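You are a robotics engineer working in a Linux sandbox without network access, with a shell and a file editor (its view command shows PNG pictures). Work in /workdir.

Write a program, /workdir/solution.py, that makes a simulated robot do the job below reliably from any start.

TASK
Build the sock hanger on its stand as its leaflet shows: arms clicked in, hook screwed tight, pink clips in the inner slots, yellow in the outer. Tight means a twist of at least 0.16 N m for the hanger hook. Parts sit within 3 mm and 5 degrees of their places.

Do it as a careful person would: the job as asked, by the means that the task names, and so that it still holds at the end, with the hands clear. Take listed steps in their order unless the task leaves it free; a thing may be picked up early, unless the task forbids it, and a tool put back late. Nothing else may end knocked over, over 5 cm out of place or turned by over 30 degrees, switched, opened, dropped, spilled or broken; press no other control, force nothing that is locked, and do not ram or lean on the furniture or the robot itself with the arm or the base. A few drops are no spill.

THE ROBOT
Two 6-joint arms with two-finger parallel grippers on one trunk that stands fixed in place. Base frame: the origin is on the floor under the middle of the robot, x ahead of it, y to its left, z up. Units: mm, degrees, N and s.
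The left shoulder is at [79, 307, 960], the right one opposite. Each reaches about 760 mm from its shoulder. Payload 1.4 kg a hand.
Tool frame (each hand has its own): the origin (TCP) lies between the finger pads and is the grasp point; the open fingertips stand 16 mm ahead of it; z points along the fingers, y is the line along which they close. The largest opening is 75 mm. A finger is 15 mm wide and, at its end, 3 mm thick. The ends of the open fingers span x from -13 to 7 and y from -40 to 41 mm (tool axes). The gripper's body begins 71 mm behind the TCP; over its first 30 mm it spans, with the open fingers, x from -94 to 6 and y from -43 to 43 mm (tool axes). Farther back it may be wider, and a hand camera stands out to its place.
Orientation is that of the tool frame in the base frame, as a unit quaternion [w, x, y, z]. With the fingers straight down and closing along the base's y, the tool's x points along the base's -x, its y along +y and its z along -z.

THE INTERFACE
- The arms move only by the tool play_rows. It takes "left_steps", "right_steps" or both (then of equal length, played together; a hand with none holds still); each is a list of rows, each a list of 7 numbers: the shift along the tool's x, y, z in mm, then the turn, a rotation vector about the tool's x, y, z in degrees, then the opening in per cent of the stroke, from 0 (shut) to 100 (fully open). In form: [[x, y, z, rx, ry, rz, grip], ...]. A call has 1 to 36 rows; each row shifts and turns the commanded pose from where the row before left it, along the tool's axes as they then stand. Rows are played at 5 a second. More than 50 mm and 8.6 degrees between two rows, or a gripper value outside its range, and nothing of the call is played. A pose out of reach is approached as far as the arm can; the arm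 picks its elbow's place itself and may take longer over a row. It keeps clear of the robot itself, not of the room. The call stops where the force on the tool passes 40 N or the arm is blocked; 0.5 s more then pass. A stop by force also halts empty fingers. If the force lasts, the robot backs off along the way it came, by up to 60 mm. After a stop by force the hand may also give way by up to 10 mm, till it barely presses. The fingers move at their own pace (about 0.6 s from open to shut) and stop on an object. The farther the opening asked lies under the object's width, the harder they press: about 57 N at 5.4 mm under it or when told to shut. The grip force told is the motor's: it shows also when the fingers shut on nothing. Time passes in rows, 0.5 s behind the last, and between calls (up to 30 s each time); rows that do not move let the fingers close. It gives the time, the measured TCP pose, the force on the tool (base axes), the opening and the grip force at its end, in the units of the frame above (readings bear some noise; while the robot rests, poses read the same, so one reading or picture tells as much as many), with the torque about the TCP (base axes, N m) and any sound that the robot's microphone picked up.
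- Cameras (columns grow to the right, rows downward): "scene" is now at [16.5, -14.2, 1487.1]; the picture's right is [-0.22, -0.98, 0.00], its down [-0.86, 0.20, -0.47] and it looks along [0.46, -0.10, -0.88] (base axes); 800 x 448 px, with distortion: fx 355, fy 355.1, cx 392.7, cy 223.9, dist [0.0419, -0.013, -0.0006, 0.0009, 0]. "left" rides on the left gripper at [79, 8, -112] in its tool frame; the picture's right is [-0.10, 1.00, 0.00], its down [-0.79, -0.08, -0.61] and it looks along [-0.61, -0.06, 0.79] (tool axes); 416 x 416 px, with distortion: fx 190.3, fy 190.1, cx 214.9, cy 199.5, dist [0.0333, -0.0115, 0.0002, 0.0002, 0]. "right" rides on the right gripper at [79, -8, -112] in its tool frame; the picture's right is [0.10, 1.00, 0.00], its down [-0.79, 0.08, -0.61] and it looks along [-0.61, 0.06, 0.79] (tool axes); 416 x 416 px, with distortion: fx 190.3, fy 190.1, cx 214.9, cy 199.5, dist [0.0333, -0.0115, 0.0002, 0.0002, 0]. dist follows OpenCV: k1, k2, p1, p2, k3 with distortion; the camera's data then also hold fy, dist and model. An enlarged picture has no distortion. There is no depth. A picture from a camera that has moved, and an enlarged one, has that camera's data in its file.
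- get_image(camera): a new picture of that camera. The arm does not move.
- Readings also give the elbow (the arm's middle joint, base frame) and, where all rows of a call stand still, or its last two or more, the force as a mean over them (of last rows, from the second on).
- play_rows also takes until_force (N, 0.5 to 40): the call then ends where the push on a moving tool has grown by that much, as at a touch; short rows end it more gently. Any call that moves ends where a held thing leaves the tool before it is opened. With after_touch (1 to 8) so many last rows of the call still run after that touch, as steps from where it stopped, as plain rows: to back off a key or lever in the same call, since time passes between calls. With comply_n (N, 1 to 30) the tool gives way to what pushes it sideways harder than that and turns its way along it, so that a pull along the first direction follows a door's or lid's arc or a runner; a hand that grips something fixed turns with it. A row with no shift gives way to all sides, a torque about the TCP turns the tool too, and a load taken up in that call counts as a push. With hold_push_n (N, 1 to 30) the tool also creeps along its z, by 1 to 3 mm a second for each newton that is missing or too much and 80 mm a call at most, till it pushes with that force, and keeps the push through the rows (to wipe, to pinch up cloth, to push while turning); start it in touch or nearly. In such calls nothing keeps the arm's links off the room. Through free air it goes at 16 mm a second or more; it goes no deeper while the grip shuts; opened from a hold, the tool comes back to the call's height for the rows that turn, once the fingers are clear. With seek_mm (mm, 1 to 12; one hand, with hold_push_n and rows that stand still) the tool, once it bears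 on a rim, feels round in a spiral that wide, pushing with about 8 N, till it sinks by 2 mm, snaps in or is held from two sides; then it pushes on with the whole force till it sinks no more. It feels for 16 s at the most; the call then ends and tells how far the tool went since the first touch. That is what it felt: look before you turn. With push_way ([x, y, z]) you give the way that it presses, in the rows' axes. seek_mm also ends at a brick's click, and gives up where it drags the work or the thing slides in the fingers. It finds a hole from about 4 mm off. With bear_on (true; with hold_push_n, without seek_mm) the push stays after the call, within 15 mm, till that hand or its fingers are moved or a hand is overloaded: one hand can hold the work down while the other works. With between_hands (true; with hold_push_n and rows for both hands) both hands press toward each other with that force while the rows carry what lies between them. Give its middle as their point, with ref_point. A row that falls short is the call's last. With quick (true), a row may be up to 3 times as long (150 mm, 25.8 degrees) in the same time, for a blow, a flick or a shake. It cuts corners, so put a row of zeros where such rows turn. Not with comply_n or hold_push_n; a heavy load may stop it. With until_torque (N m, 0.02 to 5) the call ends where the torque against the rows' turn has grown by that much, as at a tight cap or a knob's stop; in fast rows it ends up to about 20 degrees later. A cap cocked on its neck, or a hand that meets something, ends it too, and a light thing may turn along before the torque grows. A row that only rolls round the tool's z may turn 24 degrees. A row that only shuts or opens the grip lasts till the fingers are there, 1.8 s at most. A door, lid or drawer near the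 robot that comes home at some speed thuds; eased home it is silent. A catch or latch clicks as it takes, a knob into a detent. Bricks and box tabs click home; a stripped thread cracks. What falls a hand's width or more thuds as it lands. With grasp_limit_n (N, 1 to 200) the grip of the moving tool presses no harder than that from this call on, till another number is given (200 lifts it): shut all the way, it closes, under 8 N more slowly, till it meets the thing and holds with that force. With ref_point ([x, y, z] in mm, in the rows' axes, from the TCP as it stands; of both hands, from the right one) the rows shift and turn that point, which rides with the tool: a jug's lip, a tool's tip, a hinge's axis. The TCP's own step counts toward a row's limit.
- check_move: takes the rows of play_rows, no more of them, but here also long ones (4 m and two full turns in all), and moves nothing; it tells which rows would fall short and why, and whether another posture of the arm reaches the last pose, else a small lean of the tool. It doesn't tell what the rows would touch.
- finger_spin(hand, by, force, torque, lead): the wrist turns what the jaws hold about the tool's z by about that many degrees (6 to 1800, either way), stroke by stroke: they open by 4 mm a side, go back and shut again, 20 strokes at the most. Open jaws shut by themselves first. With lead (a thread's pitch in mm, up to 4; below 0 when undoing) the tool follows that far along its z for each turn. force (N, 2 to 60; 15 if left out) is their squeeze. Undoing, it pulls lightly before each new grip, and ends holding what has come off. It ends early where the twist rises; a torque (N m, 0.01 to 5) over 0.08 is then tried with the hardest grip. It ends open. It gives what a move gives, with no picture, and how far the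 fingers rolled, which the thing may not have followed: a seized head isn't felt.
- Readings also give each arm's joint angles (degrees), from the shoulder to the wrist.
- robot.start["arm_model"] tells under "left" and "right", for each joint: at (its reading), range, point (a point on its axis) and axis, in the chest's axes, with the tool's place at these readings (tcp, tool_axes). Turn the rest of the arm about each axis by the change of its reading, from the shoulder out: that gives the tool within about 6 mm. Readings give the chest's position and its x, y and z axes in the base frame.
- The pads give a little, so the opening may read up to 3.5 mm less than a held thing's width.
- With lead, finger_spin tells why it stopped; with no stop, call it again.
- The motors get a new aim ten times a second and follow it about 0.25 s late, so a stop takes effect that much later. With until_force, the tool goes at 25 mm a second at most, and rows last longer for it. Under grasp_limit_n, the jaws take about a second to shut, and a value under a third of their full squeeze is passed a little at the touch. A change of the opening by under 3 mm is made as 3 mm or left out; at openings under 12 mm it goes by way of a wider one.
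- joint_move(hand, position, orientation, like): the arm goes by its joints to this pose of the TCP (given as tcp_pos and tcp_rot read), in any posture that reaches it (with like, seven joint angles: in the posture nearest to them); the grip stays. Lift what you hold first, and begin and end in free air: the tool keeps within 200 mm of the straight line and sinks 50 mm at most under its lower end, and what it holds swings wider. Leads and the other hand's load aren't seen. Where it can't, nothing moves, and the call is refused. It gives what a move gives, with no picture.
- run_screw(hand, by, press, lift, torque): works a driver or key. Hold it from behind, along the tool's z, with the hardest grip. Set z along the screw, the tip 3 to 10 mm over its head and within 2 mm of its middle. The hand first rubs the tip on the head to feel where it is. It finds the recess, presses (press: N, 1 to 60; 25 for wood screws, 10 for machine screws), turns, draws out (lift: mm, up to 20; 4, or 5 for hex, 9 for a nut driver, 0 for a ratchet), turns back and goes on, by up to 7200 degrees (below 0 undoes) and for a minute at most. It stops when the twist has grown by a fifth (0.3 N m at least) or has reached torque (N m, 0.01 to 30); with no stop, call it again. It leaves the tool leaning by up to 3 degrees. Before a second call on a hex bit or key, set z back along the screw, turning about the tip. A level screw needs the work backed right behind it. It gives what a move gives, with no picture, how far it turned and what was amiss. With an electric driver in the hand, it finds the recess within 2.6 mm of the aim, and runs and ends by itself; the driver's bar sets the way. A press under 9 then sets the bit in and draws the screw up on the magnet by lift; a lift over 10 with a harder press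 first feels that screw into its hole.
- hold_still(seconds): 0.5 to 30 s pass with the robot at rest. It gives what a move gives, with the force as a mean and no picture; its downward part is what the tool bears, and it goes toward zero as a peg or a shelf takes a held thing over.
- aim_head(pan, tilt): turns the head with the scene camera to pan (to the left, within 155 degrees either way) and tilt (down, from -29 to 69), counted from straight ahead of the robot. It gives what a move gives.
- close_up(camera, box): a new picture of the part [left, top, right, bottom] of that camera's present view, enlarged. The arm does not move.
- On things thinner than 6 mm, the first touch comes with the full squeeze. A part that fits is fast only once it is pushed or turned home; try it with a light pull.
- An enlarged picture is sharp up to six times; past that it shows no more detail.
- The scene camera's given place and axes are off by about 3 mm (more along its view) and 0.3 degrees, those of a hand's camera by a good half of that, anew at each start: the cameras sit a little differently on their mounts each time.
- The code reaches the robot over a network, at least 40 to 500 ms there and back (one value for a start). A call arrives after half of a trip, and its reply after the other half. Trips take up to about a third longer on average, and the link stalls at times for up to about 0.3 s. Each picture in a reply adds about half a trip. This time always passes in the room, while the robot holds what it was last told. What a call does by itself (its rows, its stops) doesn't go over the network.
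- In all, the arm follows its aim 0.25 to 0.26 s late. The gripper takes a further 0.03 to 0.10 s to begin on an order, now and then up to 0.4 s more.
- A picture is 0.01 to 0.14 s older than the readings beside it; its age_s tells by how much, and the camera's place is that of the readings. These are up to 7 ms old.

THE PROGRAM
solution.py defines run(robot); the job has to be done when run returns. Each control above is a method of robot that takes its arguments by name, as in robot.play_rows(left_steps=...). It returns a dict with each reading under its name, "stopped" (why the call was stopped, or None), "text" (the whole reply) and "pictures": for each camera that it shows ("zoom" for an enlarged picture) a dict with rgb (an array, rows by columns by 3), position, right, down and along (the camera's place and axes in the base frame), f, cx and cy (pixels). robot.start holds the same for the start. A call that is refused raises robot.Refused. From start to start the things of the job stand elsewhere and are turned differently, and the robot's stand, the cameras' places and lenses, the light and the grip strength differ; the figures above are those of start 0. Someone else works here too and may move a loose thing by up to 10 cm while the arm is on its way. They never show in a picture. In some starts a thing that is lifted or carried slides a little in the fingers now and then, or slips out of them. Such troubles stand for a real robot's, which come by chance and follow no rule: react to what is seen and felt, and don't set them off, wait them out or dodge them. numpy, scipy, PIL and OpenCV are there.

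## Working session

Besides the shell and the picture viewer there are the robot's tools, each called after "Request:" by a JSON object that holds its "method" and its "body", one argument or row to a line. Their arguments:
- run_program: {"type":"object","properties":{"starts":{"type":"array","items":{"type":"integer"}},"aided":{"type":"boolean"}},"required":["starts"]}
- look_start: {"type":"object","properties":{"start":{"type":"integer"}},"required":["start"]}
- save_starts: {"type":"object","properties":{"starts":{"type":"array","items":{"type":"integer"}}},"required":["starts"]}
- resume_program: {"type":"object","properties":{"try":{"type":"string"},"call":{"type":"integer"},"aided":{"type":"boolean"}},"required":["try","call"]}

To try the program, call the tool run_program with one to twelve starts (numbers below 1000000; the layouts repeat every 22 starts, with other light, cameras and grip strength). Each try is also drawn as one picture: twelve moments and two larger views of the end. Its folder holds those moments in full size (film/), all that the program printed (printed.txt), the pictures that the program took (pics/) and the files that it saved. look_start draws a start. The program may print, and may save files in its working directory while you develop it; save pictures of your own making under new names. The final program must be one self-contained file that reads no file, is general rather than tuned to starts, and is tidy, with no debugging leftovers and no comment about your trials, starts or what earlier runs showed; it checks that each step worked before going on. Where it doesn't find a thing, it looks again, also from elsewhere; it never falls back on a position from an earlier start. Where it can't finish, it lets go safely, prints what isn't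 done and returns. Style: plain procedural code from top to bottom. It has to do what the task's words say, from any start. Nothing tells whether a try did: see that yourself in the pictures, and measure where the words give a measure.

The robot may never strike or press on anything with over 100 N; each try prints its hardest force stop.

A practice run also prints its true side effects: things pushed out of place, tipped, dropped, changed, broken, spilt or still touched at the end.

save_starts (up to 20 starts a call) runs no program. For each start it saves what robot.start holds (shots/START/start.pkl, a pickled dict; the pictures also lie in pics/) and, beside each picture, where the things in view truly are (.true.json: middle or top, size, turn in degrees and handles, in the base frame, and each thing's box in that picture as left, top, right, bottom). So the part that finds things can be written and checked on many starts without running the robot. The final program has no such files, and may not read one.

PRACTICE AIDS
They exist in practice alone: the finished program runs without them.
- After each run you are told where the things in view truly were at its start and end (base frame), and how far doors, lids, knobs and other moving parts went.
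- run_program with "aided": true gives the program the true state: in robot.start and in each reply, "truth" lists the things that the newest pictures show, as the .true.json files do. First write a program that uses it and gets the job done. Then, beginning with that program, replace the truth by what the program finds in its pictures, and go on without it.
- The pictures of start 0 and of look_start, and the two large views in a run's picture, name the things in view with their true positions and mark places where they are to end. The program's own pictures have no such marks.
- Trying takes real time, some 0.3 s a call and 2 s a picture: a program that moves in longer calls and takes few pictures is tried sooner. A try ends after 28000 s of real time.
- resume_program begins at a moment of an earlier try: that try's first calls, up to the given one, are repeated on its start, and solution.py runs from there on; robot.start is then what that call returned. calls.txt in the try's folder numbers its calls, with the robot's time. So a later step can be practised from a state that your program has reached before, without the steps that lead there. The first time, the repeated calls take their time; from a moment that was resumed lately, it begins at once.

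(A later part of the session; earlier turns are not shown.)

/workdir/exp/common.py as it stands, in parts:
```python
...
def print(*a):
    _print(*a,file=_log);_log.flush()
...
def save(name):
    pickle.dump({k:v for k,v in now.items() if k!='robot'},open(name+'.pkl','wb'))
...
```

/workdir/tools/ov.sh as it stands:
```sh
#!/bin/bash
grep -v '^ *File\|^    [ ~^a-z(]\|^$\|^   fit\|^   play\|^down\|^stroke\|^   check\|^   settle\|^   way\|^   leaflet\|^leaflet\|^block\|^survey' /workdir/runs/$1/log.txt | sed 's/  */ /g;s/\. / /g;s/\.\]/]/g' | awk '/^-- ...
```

View /tmp/a.png

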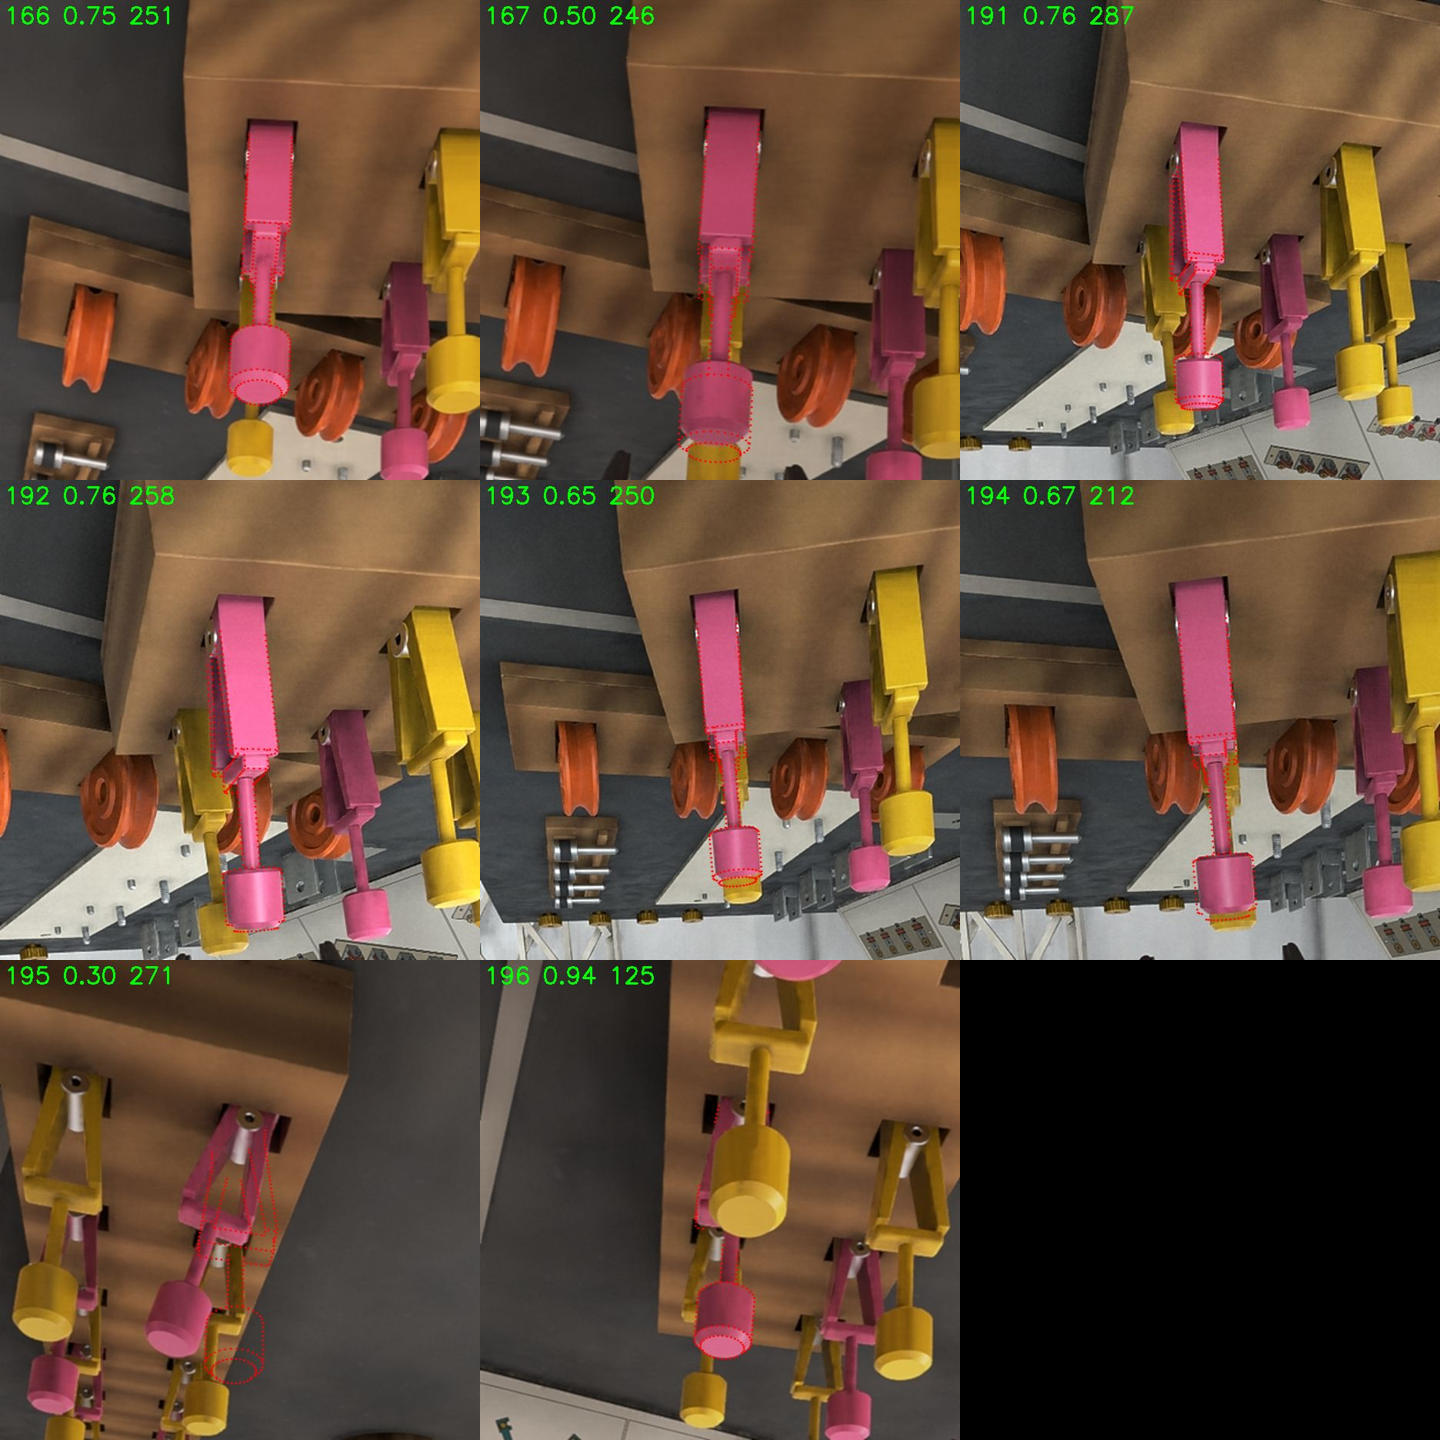

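```bash
cd /workdir; tools/ov.sh 042_start39 | grep -v 'lying scene \(hook\|block\)\|placed' | sed -n '12,80p' | cut -c1-140 | awk '!/lying/ || !seen[$0]++' | grep -v 'lying scene arm.* 737\]' | head -60
```

```text
#66 89.8 arm table [527 157 737] left -> table None via -80 29 [10.1, 7.1, 0.0, 0.0, 0.0, 6.1]
#83 132.6 arm table [ 307 -206 733] right -> pocket ('arm', 0) 30 20 [3.3, 3.5, 0.0, 0.0, 0.0, 3.5]
peg 0 [24.79 0.87 -1.07]
#117 193.8 arm table [335 179 738] right -> pocket ('arm', 2) -30 25 [0.0, 0.0]
peg 0 [23.18 0.4 -0.71]
#148 238.0 arm table [383 173 738] right -> pocket ('arm', 4) 90 20 [4.2]
Setback: a part slipped out of the right hand
 lying scene arm [358 148] 0.39 0.95 [575 152 738] [-0.01 0.01 1 ]
 lying scene arm [303 218] 0.39 0.93 [380 177 738] [-0.01 0 1 ]
 lying scene arm [353 182] 0.34 0.94 [431 168 738] [-0.01 0.01 1 ]
#172 267.4 arm table [380 177 738] left -> pocket ('arm', 4) -90 50 [6.3]
peg 0 [26.51 -0.41 -2.95]
#205 324.6 arm table [479 163 737] left -> table None via -160 6 [8.5, 8.0, 6.1]
#224 353.5 arm table [ 391 -111 732] left -> pocket ('arm', 1) -90 40 [1.1, 1.0, 6.1]
peg 0 [20.71 0.77 -1.15]
#257 412.9 arm table [431 168 738] left -> table None via -100 19 [8.0, 6.1]
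#275 440.4 arm table [334 -67 733] right -> pocket ('arm', 3) 30 25 [1.0, 6.1]
Setback: a part slipped out of the right hand
 lying scene arm [433 180] 0.47 0.82 [475 -30 734] [-0.11 0 0.99]
#303 481.7 arm table [576 152 737] left -> table None via -100 34 [10.3, 8.1]
#324 527.2 arm table [332 -66 733] right -> pocket ('arm', 3) 30 45 [1.2, 6.1]
peg 0 [22.46 1.53 -1.93]
#355 Setback: no way was found to bring the next arm part to its place
 lying scene arm [437 179] 0.34 0.0
 lying scene arm [417 39] 0.13 0.0
 lying right arm [150 82] 0.44 0.91 [468 -28 745] [-0.19 0.02 0.98]
#379 Setback: no way was found to bring the next arm part to its place
 lying scene arm [417 39] 0.12 0.0
 lying right arm [149 81] 0.44 0.9 [469 -30 746] [-0.19 0.02 0.98]
#403 663.2 pink hole [ 504 -236 799] right -> table None via 90 31 [inf, inf, inf, inf, inf, inf, inf, inf, inf, inf, inf, inf, in
 lying scene pink [518 245] 0.44 0.93 [ 319 -251 726] [ 0 1 -0.02]
 lying right arm [150 82] 0.44 0.88 [468 -28 745] [-0.19 0.02 0.98]
pushed r t 788.0 [ 434.95 -238.86 743.41] [ 0.64 2.27 -1.03 0.64 0.16 0.19] F [-2.6 1.6 2.2] op 0.0 
 lying scene pink [519 245] 0.44 0.94 [ 319 -251 726] [ 0 1 -0.02]
 lying right arm [150 81] 0.44 0.91 [469 -30 745] [-0.19 0.02 0.98]
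#473 Setback: no way was found to bring the next arm part to its place
 lying scene arm [437 179] 0.35 0.0
 lying right arm [151 83] 0.45 0.92 [469 -29 745] [-0.2 0.01 0.98]
#497 Setback: no way was found to bring the next arm part to its place
 lying right arm [150 83] 0.45 0.91 [469 -29 745] [-0.2 0.01 0.98]
#521 Setback: no way was found to bring the next arm part to its place
 lying right arm [149 83] 0.44 0.9 [469 -29 745] [-0.2 0.02 0.98]
#545 Setback: no way was found to bring the next arm part to its place
 lying scene pink [519 245] 0.44 0.93 [ 319 -251 726] [ 0 1 -0.02]
 lying right arm [149 84] 0.44 0.9 [469 -29 745] [-0.19 0.01 0.98]
#569 Setback: no way was found to bring the next arm part to its place
 lying right arm [149 82] 0.44 0.89 [470 -30 745] [-0.19 0.02 0.98]
```

```bash
cd /workdir; tools/ov.sh 042_start42 | grep -v 'lying scene \(hook\|block\)\|placed' | sed -n '12,180p' | cut -c1-140 | awk '!/lying/ || !seen[$0]++' | grep -v 'lying scene \(arm.* 737\]\|pink\|yellow\)' | head -60; ls runs/042_start42/pano* runs/042_start39/pano* | xargs -n1 basename | tr '\n' ' '
```

```text
 lying scene arm [259 161] 0.37 0.93 [527 259 738] [-0.01 0.01 1 ]
 lying scene arm [255 203] 0.35 0.9 [430 252 738] [-0.01 0.01 1 ]
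#68 94.4 arm table [527 259 738] left -> table None via -80 11 [12.5, 6.7, 0.3, 0.0, 1.0, 6.1]
#89 144.0 arm table [373 -73 733] right -> pocket ('arm', 0) 30 35 [6.1, 3.9, 0.0, 0.0, 1.0, 6.1]
peg 0 [26.06 0.89 -1.47]
#118 194.9 arm table [286 242 738] right -> pocket ('arm', 4) 90 45 [0.3, 1.0]
Setback: a part slipped out of the right hand
 lying scene arm [243 277] 0.46 0.88 [285 250 738] [-0.01 0 1 ]
 lying scene arm [250 250] 0.39 0.91 [334 245 738] [-0 0.01 1 ]
#144 223.2 arm table [479 256 737] left -> pocket ('arm', 4) -90 55 [0.5, 6.9]
peg 0 [28.46 -1.21 5.55]
peg 2 [30.49 -0.62 4.84]
peg -1.5 [27.45 -1.66 -2.85]
#211 315.8 arm table [285 250 738] right -> pocket ('arm', 2) -29 45 [0.3]
 arrival 5.9
peg 0 [22.19 0.78 -1.8 ]
#246 374.2 arm table [334 245 738] right -> table None via -40 41 [9.3, 1.0, 6.1]
#262 404.6 arm table [ 377 -270 732] left -> pocket ('arm', 1) -90 45 [2.2, 1.0, 6.1]
 arrival 6.4
Setback: a part slipped out of the left hand
 lying scene arm [527 196] 0.46 0.94 [ 464 -332 729] [-0.01 -1 -0.01]
 lying scene arm [253 226] 0.42 0.91 [382 249 738] [-0.01 0.01 1 ]
 lying scene arm [255 202] 0.4 0.9 [430 252 738] [-0.01 0.01 1 ]
#290 448.6 arm table [382 249 738] left -> pocket ('arm', 1) 7 90 12 [12.5, 2.2, 6.1]
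peg 0 [22.36 0.36 0.17]
#322 512.2 arm table [430 252 738] left -> table None via -80 19 [8.0, 6.1]
#341 548.9 arm table [365 15 733] right -> pocket ('arm', 3) 30 25 [1.0, 6.1]
peg 0 [23.59 -0.98 -1.67]
#374 Setback: no way was found to bring the next arm part to its place
#387 Setback: no way was found to bring the next arm part to its place
#397 642.4 yellow hole [ 457 -267 797] right -> table None via 1 -50 31 [inf, inf, inf, inf, inf, inf, inf, inf, inf, inf, inf, in
 lying scene arm [527 196] 0.46 0.95 [ 464 -332 729] [-0.01 -1 -0.01]
#431 745.6 pink hole [ 442 -225 796] right -> table None via -40 49 [inf, inf, 21.8, 21.0, 19.9, inf, inf]
Setback: the pink part is not where it was seen
#465 816.3 pink table [ 356 -124 727] left -> table None via -60 34 [inf, inf, 12.9, 12.6, 12.6, inf, inf]
#499 883.1 pink hole [ 498 -252 798] right -> table None via 130 26 [inf, 26.9, 16.4, 17.3, 17.8, 13.7, 20.8]
#532 955.3 yellow hole [ 484 -211 797] right -> table None via 2 90 21 [inf, 16.3, 13.2, 13.2, 14.5, 13.2, 20.8]
 lying scene arm [527 196] 0.47 0.95 [ 464 -332 729] [-0.01 -1 -0.01]
#565 Setback: no way was found to bring the next arm part to its place
#575 Setback: no way was found to bring the next arm part to its place
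#585 Setback: no way was found to bring the next arm part to its place
#595 Setback: no way was found to bring the next arm part to its place
#605 Setback: no way was found to bring the next arm part to its place
Not done: 1 arm part(s) not in place, 1 hook part(s) not in place, 6 pink part(s) not in place, 6 yellow part(s) not in place, hoo
pano0051.jpg pano0066.jpg pano0172.jpg pano0303.jpg pano0368.jpg pano0379.jpg pano0392.jpg pano0403.jpg pano0436.jpg pano0447.jpg pano0462.jpg pano0473.jpg pano0486.jpg pano0497.jpg pano0510.jpg pano0521.jpg pano0534.jpg pano0545.jpg pano0558.jpg pano0569.jpg pano0582.jpg pano0593.jpg pano0051.jpg pano0068.jpg pano0144.jpg pano0290.jpg pano0387.jpg pano0397.jpg pano0431.jpg pano0465.jpg pano0499.jpg pano0532.jpg pano0565.jpg pano0575.jpg pano0585.jpg pano0595.jpg pano0605.jpg 
```

```bash
cd /workdir; python3 - <<'E'
from PIL import Image
a=Image.open('runs/042_start39/pano0368.jpg');b=Image.open('runs/042_start42/pano0387.jpg');print(a.size,b.size)
c=Image.open('runs/042_start39/pano0303.jpg');d=Image.open('runs/042_start39/pano0379.jpg');print(d.size)
W=Image.new('RGB',(1600,1300))
W.paste(c.crop((900,150,1800,900)).resize((800,667)),(0,0));W.paste(a.crop((900,150,1800,900)).resize((800,667)),(800,0));W.paste(b.crop((1000,200,1950,950)).resize((800,632)),(0,667));W.paste(d.resize((632,632)),(800,667));W.save('/tmp/a.png')
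E
grep -B8 'slipped' runs/042_start{39,42}/log.txt | cut -d- -f2- | cut -c1-150
```

```text
(2288, 1232) (2288, 1232)
(1158, 1158)
peg 0 [23.18  0.4  -0.71]
   play#145 into_pocket 26 r t 233.6 [480.65 -54.96 822.98]  F [-4.  -0.6 26.7] op 10.6  ['heard: snap']
--- call 148 real 208
238.0 arm table [383. 173. 738.] right -> pocket ('arm', 4)   90 20 [4.2]
   way 15 [863, 910, 909, 908, 907, 906, 905, 851] 2.0
   fit 18 find r 0.88 250 [-0.14 -1.56 -1.37  0.64 -0.27 -0.01]
   fit 19 find r 0.88 249 [ 0.48  0.62  1.88 -0.4  -0.42 -0.03]
   settle 3 [-2.25 -1.91 -2.19  0.07 -0.12  0.12] 21
runs/042_start39/log.txt:Setback: a part slipped out of the right hand
-
--- call 275 real 350
440.4 arm table [334. -67. 733.] right -> pocket ('arm', 3)   30 25 [1.0, 6.1]
   way 16 [786, 866, 911, 919, 923, 924, 920, 913, 926, 1010] 2.0
   way 19 [1010, 924, 903, 902, 902, 903, 904, 824] 2.0
   fit 43 find r 0.94 250 [-0.58 -0.89 -1.68  0.94  0.27 -0.23]
   fit 44 find r 0.88 235 [-0.3  -0.95  0.29 -0.84 -0.38  0.3 ]
   fit 45 in_hand r 0.85 184 [-0.08  0.    0.07  2.07 -0.5  -0.  ]
   way 57 [787, 789, 810, 851, 891, 858] 7.0
runs/042_start39/log.txt:Setback: a part slipped out of the right hand
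-
   play#114 into_pocket 26 r t 189.4 [573.74 -11.15 822.38]  F [-13.8  -7.5  27.2] op 10.8  ['heard: snap']
--- call 118 real 180
194.9 arm table [286. 242. 738.] right -> pocket ('arm', 4)   90 45 [0.3, 1.0]
   way 15 [863, 891, 891, 871, 791] 2.0
   fit 12 find r 0.81 245 [ 0.72  1.21 -2.51 -0.33 -0.7  -0.04]
   fit 13 find r 0.81 245 [-1.29 -1.11  0.29 -0.09  0.18  0.01]
   fit 14 in_hand r 0.72 207 [ 0.13 -0.41  0.59 -0.13  0.35  0.48]
   way 72 [794, 811, 810, 872, 893] 23.0
runs/042_start42/log.txt:Setback: a part slipped out of the right hand
-
   way 17 [781, 861, 919, 916, 915, 916, 918, 920, 981] 2.0
   way 20 [1015, 942, 905, 910, 913, 913, 911, 908, 903, 842] 2.0
   arrival 6.4
   fit 39 find l 0.81 247 [ 1.94  3.19 -0.59 -0.16 -0.01 -0.11]
   fit 40 find l 0.79 238 [-0.48 -0.46  0.27 -0.19  0.24  0.1 ]
   fit 41 in_hand l 0.7 203 [-0.78 -0.21  1.59  0.28  0.17 -0.02]
   fit 42 in_hand l 0.78 253 [  6.08  -0.05 -10.39   0.28 -27.05  -0.05]
   way 116 [786, 819, 877, 870, 868, 872, 897, 866] 23.0
runs/042_start42/log.txt:Setback: a part slipped out of the left hand
```

View /tmp/a.png

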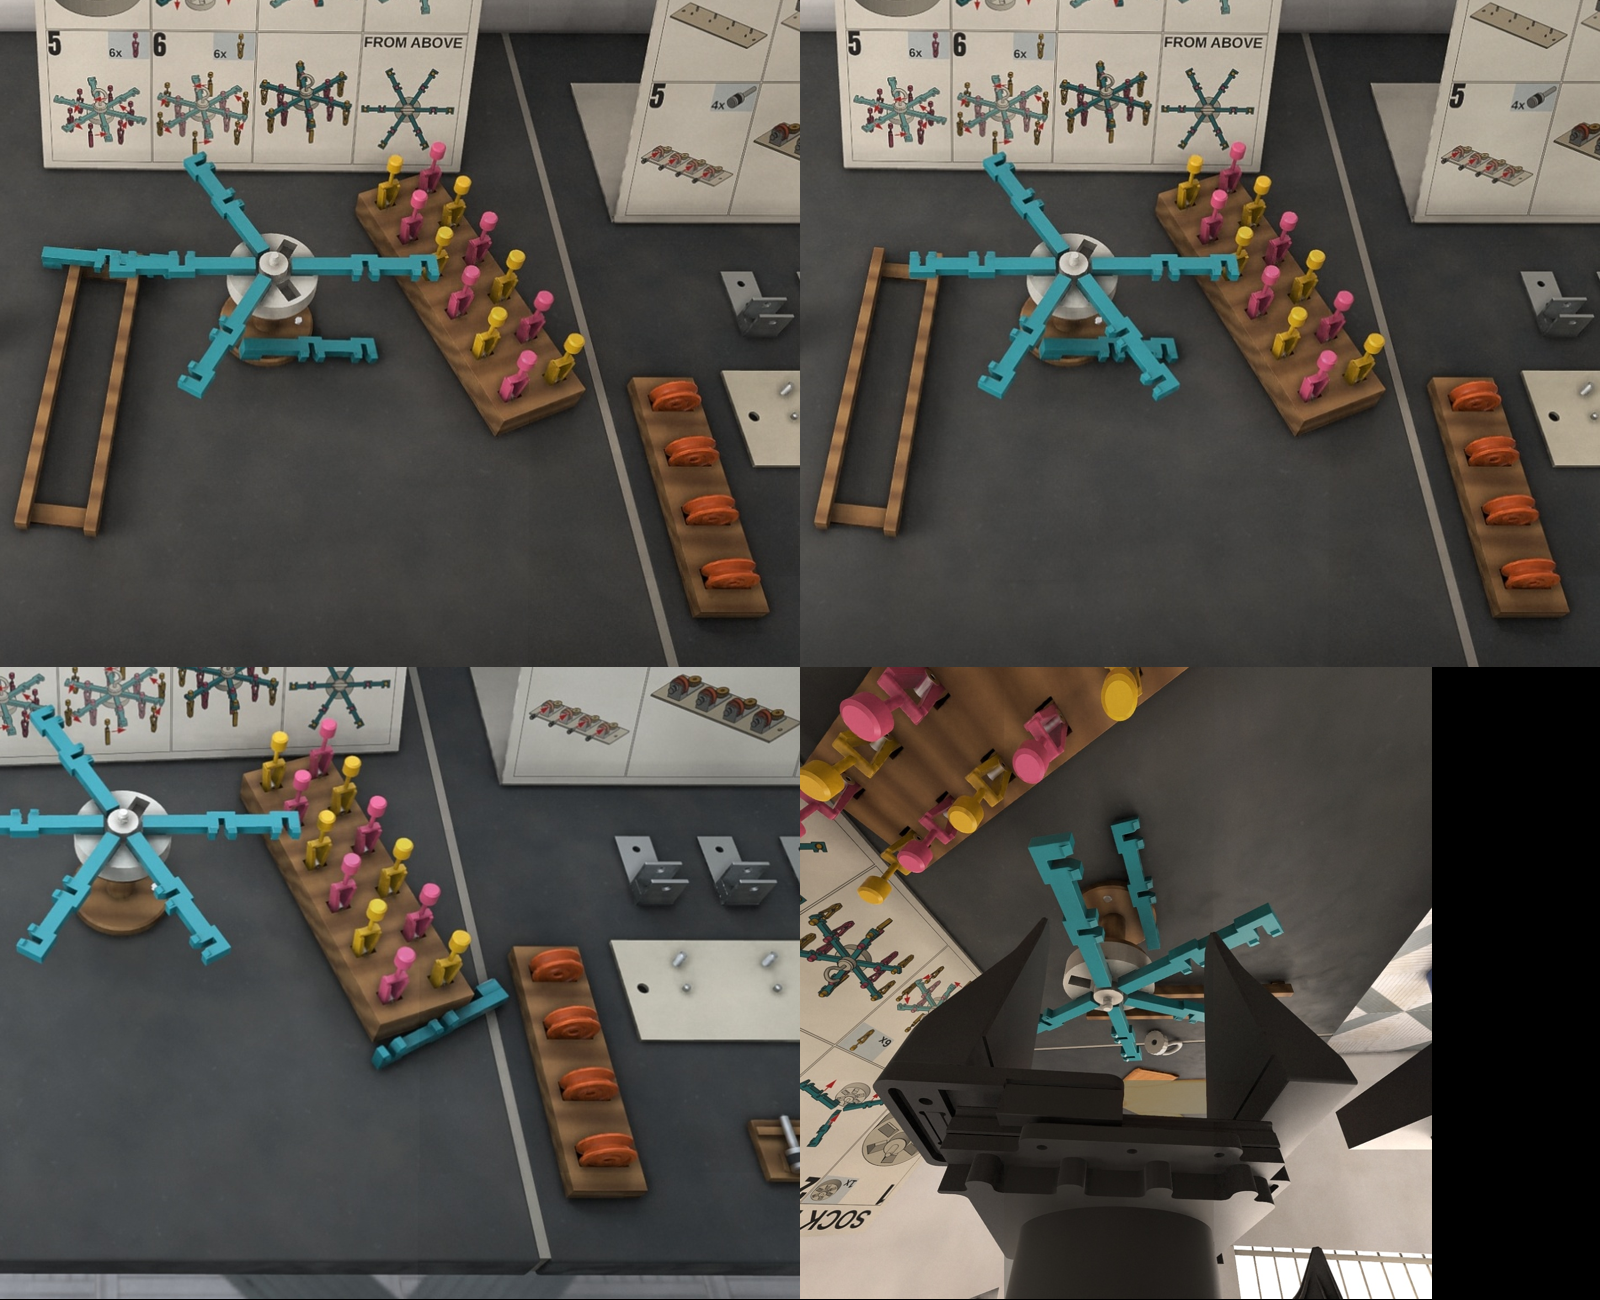

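```bash
cd /workdir; for r in runs/03[3-9]_* runs/042*; do n=$(grep -c -E 'Setback.*(slipped|not seen in the fingers)|^Trouble.*slipped|left the tool' $r/log.txt); [ $n -gt 0 ] && echo "$(basename $r) $n"; done | tr '\n' ';'; echo; ls runs | grep -E '^03[3-9]' | sed 's/.*start//' | sort -n | uniq -c | awk '{printf "%s:%s ",$2,$1}'; echo; grep -h -E 'in_hand' runs/042_start{39,42,43,24,38,31,33,41}/log.txt | awk '$5>0.72' | sed 's/[][]/ /g' | awk '{t=$11<0?-$11:$11; if(t>6)print}' | head -20
```

```text
033_start7 1;037_start5 1;039_start1 2;039_start3 1;039_start8 2;042_start39 2;042_start42 2;042_start43 2;
0:3 1:2 2:3 3:1 4:1 5:3 7:2 8:2 9:1 10:4 11:1 12:2 13:1 14:2 15:1 16:2 17:1 18:2 19:1 20:1 21:1 
   fit 23 in_hand l 0.88 93   0.64  0.51 12.07  0.56 26.63 -0.31 
   fit 18 in_hand l 0.85 81  -2.12  0.33 14.23  0.51 30.   -0.24 
   fit 42 in_hand l 0.78 253    6.08  -0.05 -10.39   0.28 -27.05  -0.05 
   fit 9 in_hand r 0.83 89  -0.02  0.61 12.96  0.7  27.05 -0.38 
   fit 17 in_hand l 0.89 72  -0.78  0.24 13.85  0.5  31.18 -1.11 
   fit 41 in_hand r 0.79 92   0.27  0.23 10.8  -1.28 26.52  0.3  
   fit 60 in_hand r 0.83 247    8.86  -0.04 -11.4   -0.84 -27.77  -0.88 
   fit 11 in_hand l 0.8 80  -2.28  0.98 18.42 -0.46 30.53 -2.97 
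   fit 284 in_hand r 0.78 329    2.13   2.16  -0.32  23.83 -14.54  -0.15 
```

```bash
cd /workdir; cat tools/fe.py; for s in 24 39 42; do grep -B3 -A2 -E '^   way [0-9]{4}' runs/042_start$s/log.txt | grep -v 'lying\|check' | cut -c1-150 | head -14; echo ==; done
```

```text
exec(open('/workdir/tools/dev.py').read())
def desc(T):return '%.0f/%.0f/%.0f'%(heading_of(T),np.degrees(np.arctan2(-T[2,0],-T[2,2])),np.degrees(np.arcsin(T[2,1])))
def tell(t):
    t0=time.time();m=fetch_move(t)
    print(t['kind'],t['frame'][:3,3].round(),round(lean(t['frame'])),'usual',efforts(t,reliefs(t),True).min().round(1),*['NONE'] if m[0]==np.inf else (round(m[0],1),m[1],apply(m[2],(0,0,12)).round(),desc(t['frame']@m[2]),'->',m[3][:3,3].round(),m[3][2,:3],desc(m[3]@squared(t["kind"],m[2]))),round(time.time()-t0))
if __name__=='__main__':
  for a in sys.argv[1:]:
    f=a if a.endswith('pkl') else sorted(glob.glob(f'/workdir/runs/{a}/at*.pkl'))[-1]
    now.clear();now.update(pickle.load(open(f,'rb')));print(f[-26:])
    for t in stranded():tell(t)
survey [('arm', [376.0, 71.0, 737.0], 0), ('arm', [335.0, 46.0, 737.0], 0), ('arm', [541.0, 170.0, 737.0], 0), ('arm', [459.0, 121.0, 737.0], 0), ('ar
leaflet 1.2 [0. 0. 0.]
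block -2.2 [0. 0. 0.]
   way 3022 [1009, 929, 918, 926, 930, 930, 927, 921, 913, 869, 789] 1003.0
pushed r t 82.5 [ 547.75 -194.96  744.9 ] [ 2.22  2.74 -0.18  0.79 -0.33  0.08] F [ 5.1  4.4 -2.1] op 0.0  
   way 14 [804, 884, 909, 916, 921, 923, 922, 918, 910, 944] 2.0
--
   fit 220 find l 0.82 256 [-3.54 -3.5   1.78  6.03 -1.98  0.07]
   fit 221 find l 0.7 313 [ 0.47  0.75 -2.   -1.44  0.35  0.02]
   fit 222 in_hand l 0.78 288 [-0.04  0.63 -0.79  0.75 -0.77  0.03]
   way 1288 [834, 914, 951, 944, 937, 954, 951, 972, 1013, 1020, 985, 951] 1003.0
   fit 223 in_hand l 0.71 342 [ 0.08  0.07  0.03  1.08 -0.28  0.05]
   fit 224 see_slot l 0.89 212 [-2.77 -1.27 -0.01 -0.43  0.3   0.88]
--
==
survey [('arm', [335.0, 179.0, 738.0], 1), ('arm', [575.0, 152.0, 738.0], 0), ('arm', [383.0, 173.0, 738.0], 1), ('arm', [431.0, 168.0, 738.0], 1), ('
leaflet 72.5 [0. 0. 0.]
block -40.8 [0. 0. 0.]
   way 3022 [1010, 928, 922, 919, 920, 903, 888, 808] 1003.0
pushed r t 81.1 [ 514.34 -202.51  742.76] [-2.04  5.25 -0.99  0.81  0.15  0.55] F [-3.   1.   3.2] op 0.0  
   way 18 [804, 884, 920, 915, 915, 920, 964] 1002.0
--
survey [('hook', [495.0, 191.0, 741.0], 101), ('pink', [319.0, -251.0, 726.0], 91), ('arm', [468.0, -28.0, 745.0], 11)] 11 built 5 twist 0.1
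leaflet 72.8 [0. 0. 0.]
block 0.7 [0. 0. 0.]
   way 3019 [869, 908, 907, 906, 906, 907, 889, 809] 1003.0
pushed r t 788.0 [ 434.95 -238.86  743.41] [ 0.64  2.27 -1.03  0.64  0.16  0.19] F [-2.6  1.6  2.2] op 0.0  
   way 14 [805, 885, 919, 913, 913, 919, 965] 6.0
==
survey [('arm', [286.0, 242.0, 738.0], 0), ('arm', [334.0, 245.0, 738.0], 0), ('arm', [479.0, 256.0, 737.0], 1), ('arm', [527.0, 259.0, 738.0], 1), ('
leaflet 29.8 [0. 0. 0.]
block -47.4 [0. 0. 0.]
   way 2042 [1010, 926, 910, 913, 914, 913, 909, 886, 806] 1003.0
pushed l t 82.5 [ 546.19 -155.07  738.81] [-0.61  5.05 -3.05  1.17  0.35  0.46] F [-7.5  9.7  2.2] op 0.0  
   way 34 [800, 880, 909, 918, 922, 920, 912, 920, 1010] 1002.0
==
```

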